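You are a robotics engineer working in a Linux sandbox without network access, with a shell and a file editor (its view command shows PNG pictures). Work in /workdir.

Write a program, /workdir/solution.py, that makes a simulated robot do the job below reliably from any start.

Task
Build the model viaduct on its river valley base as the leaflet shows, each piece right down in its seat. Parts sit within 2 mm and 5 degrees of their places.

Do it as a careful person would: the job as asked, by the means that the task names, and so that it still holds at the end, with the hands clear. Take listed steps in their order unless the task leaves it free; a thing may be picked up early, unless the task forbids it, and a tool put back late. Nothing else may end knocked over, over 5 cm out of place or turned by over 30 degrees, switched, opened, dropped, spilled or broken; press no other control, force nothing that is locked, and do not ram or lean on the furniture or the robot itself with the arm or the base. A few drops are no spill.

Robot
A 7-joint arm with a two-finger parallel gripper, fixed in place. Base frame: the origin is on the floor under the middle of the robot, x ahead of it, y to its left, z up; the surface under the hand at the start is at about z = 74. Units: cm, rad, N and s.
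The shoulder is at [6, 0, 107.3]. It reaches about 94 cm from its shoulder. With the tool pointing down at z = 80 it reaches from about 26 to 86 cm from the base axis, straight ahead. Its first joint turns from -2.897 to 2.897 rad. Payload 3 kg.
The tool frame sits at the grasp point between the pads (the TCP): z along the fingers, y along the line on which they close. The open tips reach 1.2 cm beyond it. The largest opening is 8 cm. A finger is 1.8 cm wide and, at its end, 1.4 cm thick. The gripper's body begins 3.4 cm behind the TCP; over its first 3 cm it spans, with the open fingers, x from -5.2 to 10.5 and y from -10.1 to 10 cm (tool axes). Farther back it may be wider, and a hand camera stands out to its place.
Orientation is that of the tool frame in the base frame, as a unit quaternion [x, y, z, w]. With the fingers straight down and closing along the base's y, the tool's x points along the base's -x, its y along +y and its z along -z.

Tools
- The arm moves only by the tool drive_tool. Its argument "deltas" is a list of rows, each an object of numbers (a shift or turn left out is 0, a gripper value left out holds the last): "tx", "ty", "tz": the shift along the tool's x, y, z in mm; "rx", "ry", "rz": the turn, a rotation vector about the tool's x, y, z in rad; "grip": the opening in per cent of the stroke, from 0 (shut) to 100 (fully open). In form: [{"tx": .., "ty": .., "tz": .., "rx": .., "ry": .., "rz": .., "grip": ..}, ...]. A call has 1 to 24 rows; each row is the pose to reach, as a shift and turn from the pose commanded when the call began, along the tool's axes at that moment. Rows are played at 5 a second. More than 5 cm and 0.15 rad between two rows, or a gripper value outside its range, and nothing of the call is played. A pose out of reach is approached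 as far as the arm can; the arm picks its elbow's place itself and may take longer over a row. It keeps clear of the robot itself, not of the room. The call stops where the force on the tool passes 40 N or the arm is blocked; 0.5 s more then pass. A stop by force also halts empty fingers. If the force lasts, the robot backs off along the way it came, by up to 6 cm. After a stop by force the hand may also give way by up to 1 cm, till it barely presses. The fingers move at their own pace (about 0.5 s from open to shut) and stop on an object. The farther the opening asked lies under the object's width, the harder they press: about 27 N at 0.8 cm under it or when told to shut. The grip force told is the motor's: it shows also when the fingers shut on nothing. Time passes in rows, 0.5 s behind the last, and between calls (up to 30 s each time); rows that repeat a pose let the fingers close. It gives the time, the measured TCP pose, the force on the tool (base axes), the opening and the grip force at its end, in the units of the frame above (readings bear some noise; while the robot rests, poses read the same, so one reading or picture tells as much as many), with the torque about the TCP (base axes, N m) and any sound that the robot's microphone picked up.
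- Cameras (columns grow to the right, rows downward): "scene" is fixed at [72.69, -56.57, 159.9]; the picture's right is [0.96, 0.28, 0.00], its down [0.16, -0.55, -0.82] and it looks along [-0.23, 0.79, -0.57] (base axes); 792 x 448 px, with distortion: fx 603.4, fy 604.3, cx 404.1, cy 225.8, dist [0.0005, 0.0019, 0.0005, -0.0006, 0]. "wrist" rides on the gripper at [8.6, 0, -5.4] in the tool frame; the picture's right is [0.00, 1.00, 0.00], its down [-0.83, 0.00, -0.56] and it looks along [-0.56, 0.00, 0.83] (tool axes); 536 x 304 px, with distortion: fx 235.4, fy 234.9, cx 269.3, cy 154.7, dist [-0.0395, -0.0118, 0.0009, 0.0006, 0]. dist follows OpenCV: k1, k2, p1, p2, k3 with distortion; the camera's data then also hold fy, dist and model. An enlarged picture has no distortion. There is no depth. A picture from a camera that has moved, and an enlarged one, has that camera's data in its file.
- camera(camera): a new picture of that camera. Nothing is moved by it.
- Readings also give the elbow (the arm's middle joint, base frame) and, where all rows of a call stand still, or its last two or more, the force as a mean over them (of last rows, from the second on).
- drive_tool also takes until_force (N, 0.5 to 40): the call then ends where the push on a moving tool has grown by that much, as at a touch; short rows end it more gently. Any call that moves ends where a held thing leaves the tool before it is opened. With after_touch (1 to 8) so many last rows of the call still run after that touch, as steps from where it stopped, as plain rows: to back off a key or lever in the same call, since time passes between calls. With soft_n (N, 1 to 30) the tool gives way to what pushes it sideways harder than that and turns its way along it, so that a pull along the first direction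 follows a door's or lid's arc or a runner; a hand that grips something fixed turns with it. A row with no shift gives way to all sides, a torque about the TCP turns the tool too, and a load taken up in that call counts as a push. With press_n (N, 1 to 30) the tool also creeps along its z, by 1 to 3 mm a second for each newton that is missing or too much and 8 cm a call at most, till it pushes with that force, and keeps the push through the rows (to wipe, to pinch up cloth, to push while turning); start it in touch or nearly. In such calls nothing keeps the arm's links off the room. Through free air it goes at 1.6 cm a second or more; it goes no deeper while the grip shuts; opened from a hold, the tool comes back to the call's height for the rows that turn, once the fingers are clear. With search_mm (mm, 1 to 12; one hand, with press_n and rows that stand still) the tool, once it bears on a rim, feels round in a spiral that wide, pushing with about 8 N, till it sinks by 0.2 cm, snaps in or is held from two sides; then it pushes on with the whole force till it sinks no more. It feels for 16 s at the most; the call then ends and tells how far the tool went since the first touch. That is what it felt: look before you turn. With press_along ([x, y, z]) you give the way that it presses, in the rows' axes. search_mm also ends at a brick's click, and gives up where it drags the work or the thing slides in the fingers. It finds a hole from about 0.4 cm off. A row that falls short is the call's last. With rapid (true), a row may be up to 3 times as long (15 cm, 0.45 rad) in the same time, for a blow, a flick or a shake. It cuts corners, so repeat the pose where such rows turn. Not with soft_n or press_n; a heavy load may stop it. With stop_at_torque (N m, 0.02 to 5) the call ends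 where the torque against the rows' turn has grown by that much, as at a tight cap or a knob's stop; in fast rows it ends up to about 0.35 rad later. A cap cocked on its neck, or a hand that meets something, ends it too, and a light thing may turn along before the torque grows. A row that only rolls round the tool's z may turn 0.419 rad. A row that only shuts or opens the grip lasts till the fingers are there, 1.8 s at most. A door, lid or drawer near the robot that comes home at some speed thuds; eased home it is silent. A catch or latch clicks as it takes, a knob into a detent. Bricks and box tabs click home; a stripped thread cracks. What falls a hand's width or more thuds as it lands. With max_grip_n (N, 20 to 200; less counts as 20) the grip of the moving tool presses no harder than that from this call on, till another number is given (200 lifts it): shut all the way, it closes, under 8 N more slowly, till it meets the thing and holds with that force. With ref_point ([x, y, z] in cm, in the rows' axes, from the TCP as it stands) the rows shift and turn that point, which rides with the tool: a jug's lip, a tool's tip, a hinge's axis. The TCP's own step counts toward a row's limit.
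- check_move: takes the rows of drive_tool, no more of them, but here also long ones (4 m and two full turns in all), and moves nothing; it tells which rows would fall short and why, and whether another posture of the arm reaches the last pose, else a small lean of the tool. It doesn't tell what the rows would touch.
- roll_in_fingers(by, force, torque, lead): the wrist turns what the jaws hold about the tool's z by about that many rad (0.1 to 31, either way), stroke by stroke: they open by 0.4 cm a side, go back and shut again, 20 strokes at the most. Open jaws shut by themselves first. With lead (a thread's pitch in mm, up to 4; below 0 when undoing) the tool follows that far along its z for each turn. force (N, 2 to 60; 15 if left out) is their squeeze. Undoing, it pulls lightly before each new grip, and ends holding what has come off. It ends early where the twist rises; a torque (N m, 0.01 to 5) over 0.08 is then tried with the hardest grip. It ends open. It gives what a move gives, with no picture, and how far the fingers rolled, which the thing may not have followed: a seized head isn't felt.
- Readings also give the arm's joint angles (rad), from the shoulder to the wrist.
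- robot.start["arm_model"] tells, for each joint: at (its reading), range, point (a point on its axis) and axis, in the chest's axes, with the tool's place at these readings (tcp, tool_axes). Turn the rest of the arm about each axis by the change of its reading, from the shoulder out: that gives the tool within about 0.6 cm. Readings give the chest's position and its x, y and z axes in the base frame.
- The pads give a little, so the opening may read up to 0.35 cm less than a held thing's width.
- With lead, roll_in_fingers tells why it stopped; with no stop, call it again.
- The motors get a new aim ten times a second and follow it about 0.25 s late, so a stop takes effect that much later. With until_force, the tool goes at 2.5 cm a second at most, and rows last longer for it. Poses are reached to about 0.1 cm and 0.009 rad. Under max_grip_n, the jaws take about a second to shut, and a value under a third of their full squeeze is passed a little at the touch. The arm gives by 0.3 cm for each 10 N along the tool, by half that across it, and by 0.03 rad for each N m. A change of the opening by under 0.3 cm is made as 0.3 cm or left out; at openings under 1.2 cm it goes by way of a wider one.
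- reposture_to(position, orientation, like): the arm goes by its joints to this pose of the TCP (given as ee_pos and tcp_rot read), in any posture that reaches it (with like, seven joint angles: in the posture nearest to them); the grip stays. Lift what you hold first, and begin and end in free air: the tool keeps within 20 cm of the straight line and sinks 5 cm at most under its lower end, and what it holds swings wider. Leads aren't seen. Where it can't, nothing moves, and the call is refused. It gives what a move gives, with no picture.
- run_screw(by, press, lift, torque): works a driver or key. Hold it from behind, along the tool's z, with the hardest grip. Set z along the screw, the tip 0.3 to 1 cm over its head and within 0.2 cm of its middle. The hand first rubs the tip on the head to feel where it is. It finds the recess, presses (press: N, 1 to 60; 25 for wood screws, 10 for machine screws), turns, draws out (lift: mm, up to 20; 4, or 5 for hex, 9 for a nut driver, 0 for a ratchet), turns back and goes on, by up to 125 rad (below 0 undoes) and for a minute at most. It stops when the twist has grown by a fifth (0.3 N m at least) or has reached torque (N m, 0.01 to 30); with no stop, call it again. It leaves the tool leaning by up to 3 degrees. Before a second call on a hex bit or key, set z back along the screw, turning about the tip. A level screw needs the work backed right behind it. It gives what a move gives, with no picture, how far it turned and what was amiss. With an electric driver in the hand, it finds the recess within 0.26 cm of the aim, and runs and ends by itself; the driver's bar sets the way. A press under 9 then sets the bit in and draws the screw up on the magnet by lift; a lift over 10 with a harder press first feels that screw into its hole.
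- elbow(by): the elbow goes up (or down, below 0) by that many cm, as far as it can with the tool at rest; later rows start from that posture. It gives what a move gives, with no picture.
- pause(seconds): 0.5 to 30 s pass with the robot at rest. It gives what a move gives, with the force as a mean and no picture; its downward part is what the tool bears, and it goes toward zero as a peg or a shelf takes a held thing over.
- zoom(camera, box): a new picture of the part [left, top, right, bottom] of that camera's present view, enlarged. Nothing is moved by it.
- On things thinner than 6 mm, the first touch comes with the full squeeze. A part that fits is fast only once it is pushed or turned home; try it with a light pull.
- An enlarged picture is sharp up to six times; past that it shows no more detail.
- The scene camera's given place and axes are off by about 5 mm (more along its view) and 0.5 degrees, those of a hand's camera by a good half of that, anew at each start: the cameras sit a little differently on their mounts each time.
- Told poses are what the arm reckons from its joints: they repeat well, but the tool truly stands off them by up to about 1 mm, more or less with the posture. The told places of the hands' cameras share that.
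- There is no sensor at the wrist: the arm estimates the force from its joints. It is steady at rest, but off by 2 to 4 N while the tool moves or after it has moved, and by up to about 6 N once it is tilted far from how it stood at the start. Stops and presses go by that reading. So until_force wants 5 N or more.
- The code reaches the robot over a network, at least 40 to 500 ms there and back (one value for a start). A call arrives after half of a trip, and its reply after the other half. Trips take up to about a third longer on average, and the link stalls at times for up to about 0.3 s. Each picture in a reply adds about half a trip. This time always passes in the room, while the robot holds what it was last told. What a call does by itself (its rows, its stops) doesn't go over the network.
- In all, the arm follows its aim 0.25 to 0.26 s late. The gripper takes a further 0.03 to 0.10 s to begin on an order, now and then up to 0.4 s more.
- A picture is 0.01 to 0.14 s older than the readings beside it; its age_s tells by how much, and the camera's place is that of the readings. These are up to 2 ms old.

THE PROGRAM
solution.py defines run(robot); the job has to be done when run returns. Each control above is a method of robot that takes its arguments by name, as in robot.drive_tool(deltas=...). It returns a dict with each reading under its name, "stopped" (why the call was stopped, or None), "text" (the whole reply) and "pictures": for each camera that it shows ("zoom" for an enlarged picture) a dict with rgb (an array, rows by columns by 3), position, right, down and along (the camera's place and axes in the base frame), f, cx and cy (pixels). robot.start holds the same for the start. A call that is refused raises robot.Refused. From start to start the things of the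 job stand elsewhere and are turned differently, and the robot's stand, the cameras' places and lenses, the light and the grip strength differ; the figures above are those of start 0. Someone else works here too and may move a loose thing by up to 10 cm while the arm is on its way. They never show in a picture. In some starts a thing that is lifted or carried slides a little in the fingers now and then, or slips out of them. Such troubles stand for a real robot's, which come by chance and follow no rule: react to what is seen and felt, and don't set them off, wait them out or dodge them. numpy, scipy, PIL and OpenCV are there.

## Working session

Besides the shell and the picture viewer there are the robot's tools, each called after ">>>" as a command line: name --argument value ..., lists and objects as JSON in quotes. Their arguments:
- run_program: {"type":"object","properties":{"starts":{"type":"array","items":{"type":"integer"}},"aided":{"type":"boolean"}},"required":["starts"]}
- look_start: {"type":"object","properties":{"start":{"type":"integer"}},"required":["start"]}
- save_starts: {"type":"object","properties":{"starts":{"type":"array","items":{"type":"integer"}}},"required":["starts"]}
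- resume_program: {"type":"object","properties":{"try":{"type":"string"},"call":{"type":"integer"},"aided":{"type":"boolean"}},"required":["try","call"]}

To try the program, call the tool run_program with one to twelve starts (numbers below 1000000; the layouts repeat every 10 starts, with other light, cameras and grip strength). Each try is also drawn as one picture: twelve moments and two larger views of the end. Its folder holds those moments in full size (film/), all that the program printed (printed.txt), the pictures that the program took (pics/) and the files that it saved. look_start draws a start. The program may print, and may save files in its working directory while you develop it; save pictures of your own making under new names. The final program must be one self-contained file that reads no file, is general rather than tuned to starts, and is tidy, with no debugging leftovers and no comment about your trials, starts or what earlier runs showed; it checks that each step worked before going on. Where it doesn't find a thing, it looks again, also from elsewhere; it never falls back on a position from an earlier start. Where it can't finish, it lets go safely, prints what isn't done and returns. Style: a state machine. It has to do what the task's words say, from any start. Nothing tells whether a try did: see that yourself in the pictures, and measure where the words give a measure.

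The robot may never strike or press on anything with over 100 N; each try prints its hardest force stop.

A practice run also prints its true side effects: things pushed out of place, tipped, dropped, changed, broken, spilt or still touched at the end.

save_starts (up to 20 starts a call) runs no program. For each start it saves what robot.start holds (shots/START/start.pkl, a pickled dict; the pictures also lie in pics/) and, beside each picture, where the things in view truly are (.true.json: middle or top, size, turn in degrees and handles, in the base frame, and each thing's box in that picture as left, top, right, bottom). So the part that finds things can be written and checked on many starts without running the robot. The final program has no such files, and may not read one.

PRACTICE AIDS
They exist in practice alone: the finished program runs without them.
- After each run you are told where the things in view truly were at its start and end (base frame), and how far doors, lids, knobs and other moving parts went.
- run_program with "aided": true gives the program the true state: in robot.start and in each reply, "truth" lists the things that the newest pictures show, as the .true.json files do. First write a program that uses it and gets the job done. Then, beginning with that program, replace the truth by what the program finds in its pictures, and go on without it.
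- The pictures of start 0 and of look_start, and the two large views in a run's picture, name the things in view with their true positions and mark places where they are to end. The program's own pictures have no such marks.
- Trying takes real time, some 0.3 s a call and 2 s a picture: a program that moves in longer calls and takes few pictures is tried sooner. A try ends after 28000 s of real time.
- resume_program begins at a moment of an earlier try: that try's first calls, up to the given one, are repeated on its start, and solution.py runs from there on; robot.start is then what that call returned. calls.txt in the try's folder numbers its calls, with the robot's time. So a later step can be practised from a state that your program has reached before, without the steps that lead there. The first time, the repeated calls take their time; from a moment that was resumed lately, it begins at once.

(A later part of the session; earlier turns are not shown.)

```bash
cd /workdir; cat dev/bench.py; cat dev/kit.py
```

```text
# ---------------------------------------------------------------- the bench, and planning


def cheapest_first(rated):
    return sorted((entry for entry in rated if entry[0] < np.inf), key=lambda entry: entry[0])


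class Transfer:
    """One piece's way to its seat (`step` is its place in the leaflet) or to a stopover on a tray.

    `gripped` is the part's pose in the tool's frame since it last moved in the fingers, `held` the latest measure.
    `tow` is a tray and its load, if they are to be pulled aside before the part is lifted."""

    def __init__(self, part, grip, openings, goal, step=None):
        self.part, self.grip, self.goal, self.step = part, grip, goal, step
        self.taking, self.leaving = openings
        self.origin, self.tow = part.pose, []
        self.gripped = self.held = inverse(grip.tool)


class Bench:
    """What is known of the things on the table, and how the hand can get at them.

    `no_room` holds stand-ins for places where a part met something as it was set down."""

    def __init__(self, arm):
        self.arm = arm
        self.base, self.trays, self.loose, self.built = None, [], [], {}
        self.no_room, self.pulled = [], False

    @property
    def model(self):
        return [self.base, *self.built.values()] if self.base else []

    @property
    def things(self):
        return self.model + self.trays + self.loose

    @property
    def next_step(self):
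        return min(set(range(len(LEAFLET))) - set(self.built), default=None)

    def others(self, part):
        return [thing for thing in self.things if thing is not part]

    def seat(self, step):
        return self.base.pose @ LEAFLET[step][1]

    def lay_flat(self, base_pose):
        """Puts the base, with all that is built on it, level on the table."""
        self.base.pose = flat_pose(*base_pose[:2, 3], TABLE, yaw_of(base_pose))
        for step, part in self.built.items():
            part.pose = self.seat(step)

    def enter(self, part, step):
        self.loose.remove(part)
        self.built[step] = part
        self.lay_flat(self.base.pose)

    def bed(self, part):
        """Lays a part that is nearly level, and nearly on the ground, exactly so."""
        level = part.turned(turn_onto(part.up, UP))
        level = raised(level, -self.room(apply(level, part.kind.skin), self.model + self.trays))
        if offset(level, part.pose, part.shape.hull) < 0.27:
            part.pose = level

    def missing(self, kind):
        wanted = sum(piece is kind and step not in self.built for step, (piece, _) in enumerate(LEAFLET))
        return wanted - sum(part.kind is kind for part in self.loose)

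    def from_the_top(self, bodies, middle, cells, pitch):
        """Square maps, indexed by x and y, of the uppermost points round a middle and of their materials."""
        size = 2 * cells + 1
        camera = pose((*middle[:2], TABLE + 2000), tool_axes(np.pi / 2))
        view = View(np.zeros((size, size, 3)), 2000 / pitch, (cells, cells), camera)
        rendering = Rendering(view, bodies + [Body(TOP, pose(UP * TABLE))])
        rays = view.rays(np.indices((size, size))[::-1].transpose(1, 2, 0))
        points = apply(camera, rays / (rays * rendering.planes[rendering.labels]).sum(axis=2, keepdims=True))
        return points, rendering.materials[rendering.labels]

    def places_to_fall(self, kind, middle, radius):
        """Yields the places, as `fallen_at` does, at which a thing could have come to rest round a point."""
        near, far = int(kind.shape.radius / kind.grain) + 2, int(radius / kind.grain)
        spots, materials = self.from_the_top(self.model + self.trays, middle, far, kind.grain)
        heights = self.from_the_top(self.things, middle, far + near, kind.grain)[0][..., 2].astype(np.float32)
        around = sliding_window_view(heights, (2 * near + 1, 2 * near + 1))
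        inside = np.linalg.norm(np.indices(materials.shape) - far, axis=0) <= far
        for material in np.unique(materials[inside]):
            cells = np.argwhere(inside & (materials == material))
            for x, y in (some.T for some in np.array_split(cells, len(cells) // 4000 + 1)):
                relief, level = around[x, y].transpose(1, 2, 0).copy(), spots[x, y, 2].astype(np.float32)
                # What towers over a spot is taken to stand beside the thing, or to span it.
                relief = np.where(relief < level + 4.5, relief, level)
                yield from fallen_at(kind, MATERIALS[material], spots[x, y], relief)

    def room(self, points, scene):
        return min([points[:, 2].min() - TABLE] + [body.distance(points, 1.5).min() for body in scene])

    def headroom(self, points, scene, margin):
        """How far points have to rise to be over everything that stands near or under them."""
        rise = TABLE + margin - points[:, 2].min()
        for body in scene:
            corners = body.corners
            sides = ConvexHull(corners[:, :2]).equations
            over = (points[:, :2] @ sides[:, :2].T + sides[:, 2]).max(axis=1) < margin
            if over.any():
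                rise = max(rise, corners[:, 2].max() + margin - points[over, 2].min())
        return rise

    def opening(self, part, grip, scene):
        """How wide the fingers can open round a part where it is; None if the hand or arm has no room there."""
        tool = part.in_jaws(grip) @ grip.tool
        palm = apply(tool, PALM_SKIN)
        if self.room(palm, scene) < 0.6 or part.distance(palm).min() < 0.25:
            return None
        if self.arm.forearm_room(tool, np.vstack([body.corners for body in scene])) < 1.0:
            return None
        if self.room(apply(tool, finger_skin(grip.width)), scene) < 0.05:
            return None
        for play in (1.8, 1.2, 0.7, 3.2):
            gap = min(grip.width + play, STROKE)
            fingers = apply(tool, finger_skin(gap))
            way_in = np.vstack([fingers + UP * height for height in (0, 1.5, 3)])
            if self.room(way_in, scene) > 0.12 and part.distance(way_in, 0.5).min() > 0.12:
                return gap
        return None

    def effort(self, part, grip):
        return grip.cost + 2 * part.failed_grips[grip] + self.arm.strain(part.in_jaws(grip) @ grip.tool)

    def ways_to_take(self, part, grips, scene):
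        """Yields (cost, grip, opening), the easiest first."""
        for cost, grip in cheapest_first((self.effort(part, grip), grip) for grip in grips):
            opening = self.opening(part, grip, scene)
            if opening:
                yield cost, grip, opening

    def neighbours(self, step):
        """The sides, along the viaduct, at which a seat is hemmed in, and how high over it."""
        kind, seat = LEAFLET[step][0], self.seat(step)
        skin = apply(raised(seat, kind.entry + 0.3), kind.skin)
        found = {side: part.corners[:, 2].max() - seat[2, 3] for side, part in product(SIDES, self.built.values())
                 if part.distance(skin + self.base.pose[:3, 0] * side * 0.3, 0.1).min() < 0}
        return list(found), max(found.values(), default=0.0)

    def to_seat(self, parts, step, grips=None):
        """The easiest way to carry one of some parts straight to a seat."""
        kind, rated = LEAFLET[step][0], []
        in_the_way = {part for part in self.loose if part.overlaps([Part(kind, self.seat(step))], depth=0)}
        parts = [part for part in parts if part.kind is kind and part.lie == 0 and in_the_way <= {part}]
        for part, end, grip in product(parts, kind.ends, grips or kind.grips):
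            cost = self.effort(part, grip) + self.arm.strain(self.seat(step) @ end @ grip.tool)
            rated.append((cost, part, end, grip))
        for _, part, end, grip in cheapest_first(rated):
            scene = self.others(part)
            taking = self.opening(part, grip, scene)
            leaving = taking and self.opening(Part(kind, self.seat(step) @ end), grip, scene)
            if leaving:
                return Transfer(part, grip, (taking, leaving), LEAFLET[step][1] @ end, step)
        return None

    def free_places(self, part, lie):
        """Poses on the trays into which a part could be lowered clear of everything else."""
        kind = part.kind
        for tray in self.trays:
            length, width = tray.shape.high[:2] * 2
            scene = [body for body in self.others(part) + self.no_room if body is not tray]
            scene = [body for body in scene if body.kind is BASE or tray.distance(body.corners).min() < 4]
            for yaw in np.arange(12) * np.pi / 6:
                lying = flat_pose(0, 0, TRAY, yaw) @ kind.lies[lie]
                span = np.abs(apply(lying, kind.shape.hull)[:, :2]).max(axis=0) * 2 + 1
                if span[0] > length or span[1] > width:
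                    continue
                for spot in spots_in(np.eye(4), length - span[0], width - span[1], 2.5):
                    place = tray.pose @ pose(spot) @ lying
                    skin = apply(place, kind.skin) + UP * 0.3
                    if tray.distance(skin).min() > 0.15 and self.headroom(skin, scene, 1.3) < 1.3:
                        yield place

    def placing(self, part, ways, lie, onward):
        """The easiest of some ways to lay a part on a tray such that one of the onward grips can take it there."""
        scene, rated = self.others(part), []
        for place in self.free_places(part, lie) if ways and onward else ():
            later, then = min(((self.arm.strain(place @ grip.tool) + grip.cost, grip) for grip in onward),
                              key=lambda entry: entry[0])
            later += 0.02 * offset(place, part.pose)
            rated += [(later + cost + self.arm.strain(place @ grip.tool), place, grip, taking, then)
                      for cost, grip, taking in ways if later < np.inf]
        for _, place, grip, taking, then in cheapest_first(rated):
            stand_in = Part(part.kind, place)
            leaving = self.opening(stand_in, grip, scene)
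            if leaving and self.opening(stand_in, then, scene):
                return Transfer(part, grip, (taking, leaving), place)
        return None

    def to_stopover(self, parts):
        """A way to move the first movable of some parts to where, and how, it is better to take."""
        for part in parts:
            for grips, lie, onward in stopover_plans(part.kind, part.lie) if part.stopovers < 6 else ():
                ways = list(islice(self.ways_to_take(part, grips, self.others(part)), 6))
                transfer = self.placing(part, ways, lie, onward)
                if transfer:
                    return transfer
        return None

    def shut_in(self, step):
        """The loose parts that can be taken now, but no longer once a step is done."""
        piece = Part(LEAFLET[step][0], self.seat(step))
        return [part for part in self.loose if part.kind not in (piece.kind, PARAPET) and part.lie == 0
                and not any(self.ways_to_take(part, part.kind.grips, self.others(part) + [piece]))
                and any(self.ways_to_take(part, part.kind.grips, self.others(part)))]

    def tray_of(self, kind):
        return next((tray for tray in self.trays if kind in TRAYS[tray.kind]), None)

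    def towing(self, step):
        """If the viaduct leaves the hand no room at some holder: a transfer that first pulls their tray back."""
        tray = self.tray_of(PARAPET)
        if self.pulled or not tray:
            return None
        load = [part for part in self.loose if tray.distance(part.corners, 0.3).min() < 0.3]
        standing = [part for part in load if part.kind is PARAPET and part.lie == 0]
        if all(any(self.ways_to_take(part, PARAPET.grips, self.model)) for part in standing):
            return None
        transfer = self.to_seat([part for part in standing if np.linalg.norm(part.middle - tray.middle) < 7], step)
        if transfer:
            transfer.tow = [tray] + load
        return transfer

    def strays(self):
        """The loose parts that have fallen over or lie on the model."""
        into_base = inverse(self.base.pose)
        return [part for part in self.loose if part.lie or
                (np.abs(apply(into_base @ part.pose, part.kind.skin)) < self.base.shape.high + 0.5)[:, :2].all(1).any()]

    def plan(self, step):
        """The next transfer towards a step. Strays, and parts that the step would shut in, come first."""
        strays = self.strays()
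        parts = [part for part in self.loose if part.kind is LEAFLET[step][0]]
        return (self.to_seat(strays, step) or self.to_stopover(strays + self.shut_in(step)) or self.towing(step)
                or self.to_seat(parts, step) or self.to_stopover(parts))


# ---------------------------------------------------------------- the kit

SIDES, HALF_TURN = (-1, 1), flat_pose(0, 0, 0, np.pi)
RIVER, BANK, SPRINGING, DECK = 1.42, 3.62, 9.1, 15.7
AXIS, SPAN = 2.0, 10.8
TABLE, TRAY, HOLDER = 74.0, 0.6, 0.65


def base_solids():
    solids = [(block(0, 0, 43.95, 14.85, 0, 1.36), "soil"), (block(0, 0, 17.04, 14.85, 1.36, 1.44), "water"),
              (peg(-17.5, -4.98, 2.16, 1.18, 3.63, 0.67, 0.15), "pale")]
    for side in SIDES:
        bank = [(side * x, z) for x, z in ((8.52, 1.36), (8.52, 1.44), (13.5, 3.63), (21.9, 3.63), (21.9, 1.36))]
        solids += [(extrude(bank, 1, -7.4, 7.4), "grass"),
                   (peg(side * SPAN / 2, AXIS, 1.35, 2.96, 1.44, 0.78, 0.15), "pale"),
                   (peg(side * 17.5, AXIS, 1.35, 2.96, 3.63, 0.78, 0.15), "pale")]
    return solids


def footing_solids():
    cutwaters = [(0, side * 4.3, z) for side in SIDES for z in (0, 1.6)]
    return [(np.vstack([block(0, 0, 3.2, 5.6, 0, 2.2), cutwaters]), "granite"),
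            (peg(0, 0, 1.35, 2.96, 2.2, 0.78, 0.15), "pale")]


def pier_solids():
    ribs = [(peg(side * 0.65, 0, 0.57, 2.36, 5.49, 0.6, 0.14), "pale") for side in SIDES]
    return [(block(0, 0, 2.5, 5.0, 0, 5.14), "stone"), (block(0, 0, 2.79, 5.28, 5.14, 5.49), "pale")] + ribs


def abutment_solids():
    """The ledge that carries an arch points along -x."""
    solids = [(block(-0.63, 0, 4.65, 5.0, 0, 5.49), "stone"), (block(0, 0, 3.39, 5.0, 5.49, 11.12), "stone"),
              (block(0, 0, 3.39, 5.79, 11.12, 12.09), "pale"), (peg(0, 0, 1.1, 1.18, 12.09, 0.6, 0.14), "pale"),
              (peg(-2.33, 0, 0.57, 2.36, 5.49, 0.6, 0.14), "pale")]
    for side in SIDES:
        solids += [(block(0.05, side * 2.43, 3.3, 0.75, 12.09, 14.33), "stone"),
                   (block(0.05, side * 2.43, 3.39, 0.83, 14.33, 14.59), "pale")]
    return solids


def arch_solids():
    curve = [(4.17 * np.cos(angle), 0.8 + 4.17 * np.sin(angle)) for angle in np.linspace(0, np.pi, 11)]
    solids = [(extrude([a, b, (b[0], 5.65), (a[0], 5.65)], 1, -2.5, 2.5), "stone") for a, b in zip(curve, curve[1:])]
    for side in SIDES:
        solids += [(block(side * 4.765, 0, 1.19, 5.0, 0, 5.65), "stone"),
                   (block(0, side * 2.3, 9.7, 0.58, 6.5, 6.62), "slot")]
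    return solids + [(block(0, 0, 10.72, 5.79, 5.65, 6.61), "pale")]


def track_solids():
    rails = [(block(0, side * 0.875, 39, 0.13, 1.24, 1.31), "rail") for side in SIDES]
    return [(block(0, 0, 39, 3.39, 0, 0.8), "ballast")] + rails


def parapet_solids():
    """The origin is at the foot of the wall, above the tongue."""
    return [(peg(0, 0, 9.6, 0.55, 0, 0.6, 0.13) * (1, 1, -1), "pale"), (block(0, 0, 10.72, 0.59, 0, 2.02), "brick"),
            (block(0, 0, 10.72, 0.61, 2.02, 2.21), "pale")]


def hut_solids():
    """The door and the window face -y."""
    return [(block(0, 0, 3.6, 2.4, 0, 2.51), "timber"),
            (extrude([(-1.3, 2.51), (1.3, 2.51), (0, 3.31)], 0, -1.9, 1.9), "slate"),
            (block(-0.8, -1.2, 1.0, 0.04, 0.01, 2.2), "door"), (block(0.8, -1.2, 1.0, 0.04, 1.1, 2.01), "glass")]


def tray_solids(length, width, holders=()):
    return [(block(0, 0, length, width, 0, TRAY), "wood")] + [
        (block(x, y, 11.2, 1.58, TRAY, TRAY + HOLDER), "wood") for x, y in holders]


class Grip:
    """A way to hold a part: the tool's pose in the part's frame and the width between the pads.

    `lies` numbers those of the part's lies in which it can be taken and left so."""

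    def __init__(self, tool, width, cost, lies=(0,)):
        self.tool, self.width, self.cost, self.lies = tool, width, cost, set(lies)


def tool_axes(camera_yaw, lean=0.0):
    """Fingers down, the camera towards a yaw; a positive lean lowers the camera."""
    return turn(UP * camera_yaw) @ np.diag([1.0, -1.0, -1.0]) @ turn((0, -lean, 0))


def from_above(width, camera_yaws, tips, leans, shifts=(0,), cost=0.0):
    """Grips on an upright part, with the finger tips reaching down to a height on it. Angles in degrees."""
    grips = []
    for yaw, lean, shift in product(np.radians(camera_yaws), np.radians(leans), shifts):
        height = tips + 1.2 * np.cos(lean) + 0.9 * abs(np.sin(lean))
        tool = pose((shift * np.cos(yaw), shift * np.sin(yaw), height), tool_axes(yaw, lean))
        grips.append(Grip(tool, width, cost + abs(lean) / 0.21 + abs(shift) / 1.5))
    return grips


class Kind:
    """A kind of thing.

    grain       the size of the details by which it is searched for
    reversible  whether it looks the same turned end for end
    entry       the depth to which it goes into its seat
    grips       those by which it is put into its seat
    clasps      boxes whose two faces across an axis the jaws can close on, as (axis, corners)
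    lies        the ways it can be set down, upright first
    rests       those of them in which it may be found after a fall"""

    def __init__(self, name, solids, grain, reversible=True, entry=0.0, grips=(), clasps=(), steadiness=0.3):
        self.name, self.shape, self.grain, self.reversible = name, Shape(solids), grain, reversible
        self.entry, self.grips, self.clasps = entry, grips, clasps
        self.turn_grain = 1.2 * grain / self.shape.radius
        self.skin = self.shape.skin(0.8)
        self.foot = self.shape.hull[self.shape.hull[:, 2] < 0.05]
        self.ends = [np.eye(4), HALF_TURN] if reversible else [np.eye(4)]
        self.lies = self.distinct(self.shape.rests(steadiness) if grips else (), self.ends[:1])
        self.rests = self.distinct(self.shape.rests(0.3) if grips else (), self.ends)

    def distinct(self, lies, ends):
        kept = [pose(-UP * self.shape.low[2])]
        for lie in lies:
            if all(lie[2, :3] @ (known @ end)[2, :3] < 0.98 for known, end in product(kept, ends)):
                kept.append(lie)
        return kept


class Part(Body):
    def __init__(self, kind, place):
        super().__init__(kind.shape, place)
        self.kind, self.stopovers, self.tries, self.failed_grips = kind, 0, 0, Counter()

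    @property
    def lie(self):
        """The number of the nearest of its kind's lies."""
        return int(np.argmax([lie[2, :3] @ self.pose[2, :3] for lie in self.kind.lies]))

    @property
    def up(self):
        """The direction in it that would point straight up if it were not propped."""
        return self.pose[:3, :3] @ self.kind.lies[self.lie][2, :3]

    @property
    def level(self):
        return self.up[2] > 0.9997

    def turned(self, rotation):
        return pose(self.middle, rotation) @ pose(-self.middle) @ self.pose

    def in_jaws(self, grip):
        """The pose it takes in a grip: the hand leans sideways only so far, and the jaws turn it the rest."""
        closing = self.pose[:3, :3] @ grip.tool[:3, 1]
        slope = np.arcsin(closing[2].clip(-1, 1))
        return self.pose if abs(slope) < 0.2 else self.turned(
            turn(unit(np.cross(UP, closing)) * (slope - 0.2 * np.sign(slope))))

    def overlaps(self, bodies, depth=0.2):
        """Whether it reaches into one of some bodies, or coincides with one of its own kind."""
        for body in bodies:
            if body is not self and body.kind not in TRAYS:
                distance = body.distance(apply(self.pose, self.kind.skin), 0.2)
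                if np.mean(distance < -depth) > 0.02 or (body.kind is self.kind and np.mean(distance < 0.05) > 0.22):
                    return True
        return False


TOP = Shape([(block(0, 0, 400, 400, -2, 0), "table")])
BASE = Kind("base", base_solids(), 1.3, reversible=False)
FOOTING = Kind("pier footing", footing_solids(), 0.45, entry=0.8,
               grips=from_above(3.2, (90, 270), 0.4, (0, 12, -12)) + from_above(1.35, (90, 270), 2.37, (0,), cost=4),
               clasps=[(0, block(0, 0, 3.2, 5.6, 0, 2.2)), (1, block(0, 0, 1.35, 2.96, 2.2, 2.9)),
                       (2, block(0, 0, 1.1, 2.7, 0, 2.98))])
PIER = Kind("pier", pier_solids(), 0.4, entry=0.8,
            grips=from_above(2.5, (90, 270), 2.7, (0, 12, -12)),
            clasps=[(axis, block(0, 0, 2.5, 5.0, 0, 5.14)) for axis in (0, 1)])
ABUTMENT = Kind("abutment", abutment_solids(), 0.5, reversible=False, entry=0.8,
                grips=from_above(5.8, (180,), 10.7, (0, 8, 16, -8, -16))
                + from_above(5.8, (0,), 10.7, (0, 16, -16), cost=1)
                + from_above(3.4, (90, 270), 10.5, (0, 12, -12), cost=2),
                clasps=[(axis, block(0, 0, 3.39, 5.0, 5.49, 11.12)) for axis in (0, 1)])
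ARCH = Kind("arch", arch_solids(), 0.45, entry=0.6,
            grips=from_above(5.8, (0, 180), 5.1, (0, 10, 20, 25, 30, 35, 40, -10, -20), (0, 1.5, 3, 4.2)),
            clasps=[(1, block(0, 0, 10.72, 5.79, 5.65, 6.61))]
            + [(axis, block(side * 4.765, 0, 1.19, 5.0, 0, 6.61)) for side in SIDES for axis in (1, 2)])
TRACK = Kind("track", track_solids(), 0.7, entry=0.6, grips=from_above(3.4, (0, 180), 0.22, (0,), (0, 7, -7)))
PARAPET = Kind("parapet", parapet_solids(), 0.3, entry=0.6, steadiness=0.04,
               grips=from_above(0.6, (0, 180), 1.5, (0, 8, 14, -8, -14)),
               clasps=[(1, block(0, 0, 10.72, 0.6, 0, 2.21)), (2, block(0, 0, 9.3, 0.6, -0.6, 2.21))])
HUT = Kind("hut", hut_solids(), 0.35, reversible=False, entry=0.7,
           grips=from_above(3.8, (270,), 1.0, (15, 20, 25, 30)),
           clasps=[(axis, block(0, 0, 3.6, 2.4, 0, 2.51)) for axis in (0, 1)])

PIECES = (FOOTING, PIER, ABUTMENT, ARCH, TRACK, PARAPET, HUT)

# A point on the hut's door and one on the plain wall beside it.
DOOR_AND_WALL = ((-0.8, -1.2, 0.6), (0.8, -1.2, 0.6))

HOLDERS = [(x, y) for x in (-14, 0, 14) for y in (1.2, 4.82)]
TRACK_TRAY = Kind("track tray", tray_solids(44, 13, HOLDERS), 1.2)
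TRAYS = {
    Kind("masonry tray", tray_solids(19, 31), 1.2): (FOOTING, PIER, ABUTMENT, HUT),
    Kind("arch tray", tray_solids(17, 31), 1.2): (ARCH,),
    TRACK_TRAY: (TRACK, PARAPET),
}

# The leaflet's steps 2 to 8: each piece and its seat in the frame of the base.
LEAFLET = (
    [(FOOTING, flat_pose(side * SPAN / 2, AXIS, RIVER)) for side in SIDES]
    + [(PIER, flat_pose(side * SPAN / 2, AXIS, BANK)) for side in SIDES]
    + [(ABUTMENT, flat_pose(17.9, AXIS, BANK)), (ABUTMENT, flat_pose(-17.9, AXIS, BANK, np.pi))]
    + [(ARCH, flat_pose(bay * SPAN, AXIS, SPRINGING)) for bay in (-1, 1, 0)]
    + [(TRACK, flat_pose(0, AXIS, DECK))]
    + [(PARAPET, flat_pose(bay * SPAN, AXIS + side * 2.3, DECK)) for side in (1, -1) for bay in (-1, 1, 0)]
    + [(HUT, flat_pose(-17.5, -4.98, BANK))]
)
```

```bash
cd /workdir; for s in 108 111; do echo == $s; grep -n -E "SETBACK|DROPPED|LOOSE" runs/048_start$s/log.txt | cut -c1-220 | head -30; done; cat dev/q.py; cat dev/hk_stress.py
```

```text
== 108
94:DROPPED pier footing row 5 of 18 [55.  26.6 84.9]
95:!! SETBACK the pier footing slipped out
172:DROPPED pier row 7 of 18 [54.  42.1 88.3]
173:!! SETBACK the pier slipped out
196:   LOOSE pier[59.4 33.9 75.9] lie1 up0
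231:   LOOSE pier[51.3 22.6 75.9] lie1 up0
254:!! SETBACK the pier slipped out
275:   LOOSE pier[50.9 20.6 75.9] lie1 up0
342:!! SETBACK the way is blocked
350:!! SETBACK the way is blocked
358:!! SETBACK the way is blocked
700:DROPPED arch row 6 of 16 [ 27.2  70.  101. ]
701:!! SETBACK the arch slipped out
749:   LOOSE arch[13.1 60.1 78.7] lie3 up11 parapet[24.2 54.1 75.2] lie2 up21
803:!! SETBACK the arch has moved
822:   LOOSE parapet[24.2 54.1 75.2] lie2 up21 arch[7.6 67.9 79.9] lie1 up0
859:   LOOSE parapet[24.2 54.1 75.2] lie2 up21
== 111
293:DROPPED arch row 11 of 17 [ 32.6  68.8 101.1]
294:!! SETBACK the arch slipped out
314:   LOOSE arch[26.4 70.8 79.1] lie0 up22
369:DROPPED arch row 6 of 20 [ 27.6  68.8 101.1]
370:!! SETBACK the arch slipped out
400:   LOOSE arch[20.1 63.5 77.7] lie2 up10
427:   LOOSE arch[20.2 63.4 77.7] lie2 up11 parapet[27.5 55.0 75.5] lie2 up0
474:   LOOSE arch[13.9 80.2 79.9] lie1 up0 parapet[27.5 55.0 75.5] lie2 up0
509:   LOOSE parapet[27.5 55.0 75.5] lie2 up0
519:!! SETBACK the parapet is not where it was
546:   LOOSE parapet[25.0 57.2 75.5] lie2 up29
575:   LOOSE parapet[24.9 57.1 75.4] lie2 up30
606:   LOOSE parapet[24.9 57.1 75.3] lie2 up29 parapet[24.9 56.7 76.2] lie2 up14
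616:!! SETBACK the parapet is not where it was
641:   LOOSE parapet[24.9 57.2 75.4] lie2 up30
668:   LOOSE parapet[24.9 57.2 75.4] lie2 up30
694:   LOOSE parapet[24.9 57.0 75.3] lie2 up29 parapet[24.9 56.7 76.2] lie2 up14
706:!! SETBACK the part keeps moving
708:   LOOSE parapet[24.9 57.0 75.3] lie2 up29 parapet[25.1 57.2 75.7] lie2 up14
747:   LOOSE parapet[24.9 57.0 75.3] lie2 up29 parapet[25.1 57.2 75.7] lie2 up14
784:   LOOSE parapet[24.9 57.0 75.3] lie2 up29 parapet[25.1 57.2 75.7] lie2 up14
801:DROPPED arch row 11 of 16 [ 41.6  62.2 100.9]
802:!! SETBACK the arch slipped out
821:   LOOSE parapet[24.9 57.0 75.3] lie2 up29 parapet[25.1 57.2 75.7] lie2 up14
849:   LOOSE parapet[24.9 57.0 75.3] lie2 up29 parapet[22.2 54.7 75.5] lie2 up14
868:   LOOSE parapet[24.9 57.0 75.3] lie2 up29 parapet[22.2 54.7 75.5] lie2 up14 arch[16.7 63.4 77.9] lie3 up0
875:!! SETBACK the arch is not where it was
903:   LOOSE parapet[22.2 54.6 75.4] lie2 up14 arch[16.5 63.4 78.2] lie3 up12
926:   LOOSE parapet[22.2 54.7 75.4] lie2 up14 arch[16.4 63.4 78.3] lie3 up13
948:   LOOSE parapet[22.3 54.6 75.3] lie2 up14 arch[16.4 63.4 78.3] lie3 up13 parapet[22.0 54.0 76.5] lie0 up27
import re,sys
# q.py RUN built_from n_lines [skip] : very compact log; of each run of L lines on one kind only the first and the best
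L=[l for l in open('/workdir/runs/%s/log.txt'%sys.argv[1]).read().split('\n') if ' miss ' not in l and 'TEXT' not in l]
key=sys.argv[2]; key='built %s,'%key if key.isdigit() else key
i=next(k for k,l in enumerate(L) if key in l); out=[]; grp=[]
def flush():
    if grp:
        q=[float(re.search(r'q=(\S+)',g).group(1)) for g in grp]; b=max(range(len(q)),key=lambda k:q[k]+ (0.05 if k<2 else 0))
        out.append(grp[0]+('' if len(grp)==1 else ' (+%d, best %.2f%s)'%(len(grp)-1,q[b],'' if b<2 else ' after'+grp[b-b%2][grp[b-b%2].index(' d='):]))); grp.clear()
for l in L[i:]:
    l=re.sub(r' J\[.*?\]','',l); l=re.sub(r' \(\d+\.\ds\)','',l); l=re.sub(r"\{'until_force': (\S+)\}",r'uf\1',l); l=re.sub(r"\{'press_n.*?\}",'SPIRAL',l)
    l=re.sub(r'  \[built (\d+), clock (\d+), real \d+, call \d+\]',r' b\1',l).replace(' drive ',' ').replace('stopped in row','row').replace('0.00','0').replace('-0 ','0 ')
    m=re.match(r'   L\d+ (.*) q=',l)
    if m:
        if grp and re.match(r'   L\d+ (.*) q=',grp[0]).group(1)!=m.group(1): flush()
        grp.append(l); continue
    flush(); out.append(l[:135])
flush(); s=int(sys.argv[4]) if len(sys.argv)>4 else 0
print('\n'.join(out[s:s+int(sys.argv[3])]))
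"""dev-only: lets go of loads at random moments of the carry, to practise the recovery"""
import numpy as np, os, re
def before(L,b,state,S,log,cfg):
    if not hasattr(S,'rng'):
        seed=int(re.findall(r'\d+',os.getcwd())[-1])*1000+cfg.get('seed',0)
        S.rng=np.random.default_rng(seed); S.drops=0; S.done=set()
        steps=cfg.get('steps',list(range(17))); 
        S.steps=set(S.rng.choice(steps,min(len(steps),cfg.get('count',2)),replace=False).tolist()); log('STRESS steps',S.steps)
    if S.state!='carry' or b.job.step not in S.steps: return None
    S.steps.discard(b.job.step)
    def carry():
        arm=b.arm; arm.slide(L.UP*1.5,0.7)
        way=arm.way(arm.aim,b.above(b.hover(0),1.0),lambda p:b.above(p,2.5)[2,3],0.7,0.7)
        k=int(S.rng.integers(1,max(2,min(22,int(len(way)*cfg.get('upto',0.8))))))
        rows=[]
        for i,p in enumerate(way[:k+2]):
            tw=L.pose_twist(L.inverse(arm.aim)@p)*(10,10,10,1,1,1); rows.append(dict(zip(("tx","ty","tz","rx","ry","rz"),tw.tolist())))
            if i>=k: rows[-1]['grip']=min(100,100*(b.job.grip.width+0.8)/8)
        arm.note(arm.robot.drive_tool(deltas=rows)); arm.aim=arm.tool; arm.set_opening(0)
        log('DROPPED',b.job.part.kind.name,'row',k,'of',len(way),np.round(arm.tool[:3,3],1)); S.notes.append('(drop %d/%d z%.0f)'%(k,len(way),arm.tool[2,3]))
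        return b.slipped_out() if b.dropped() else b.carry
    carry.__name__='carry'
    return carry
```

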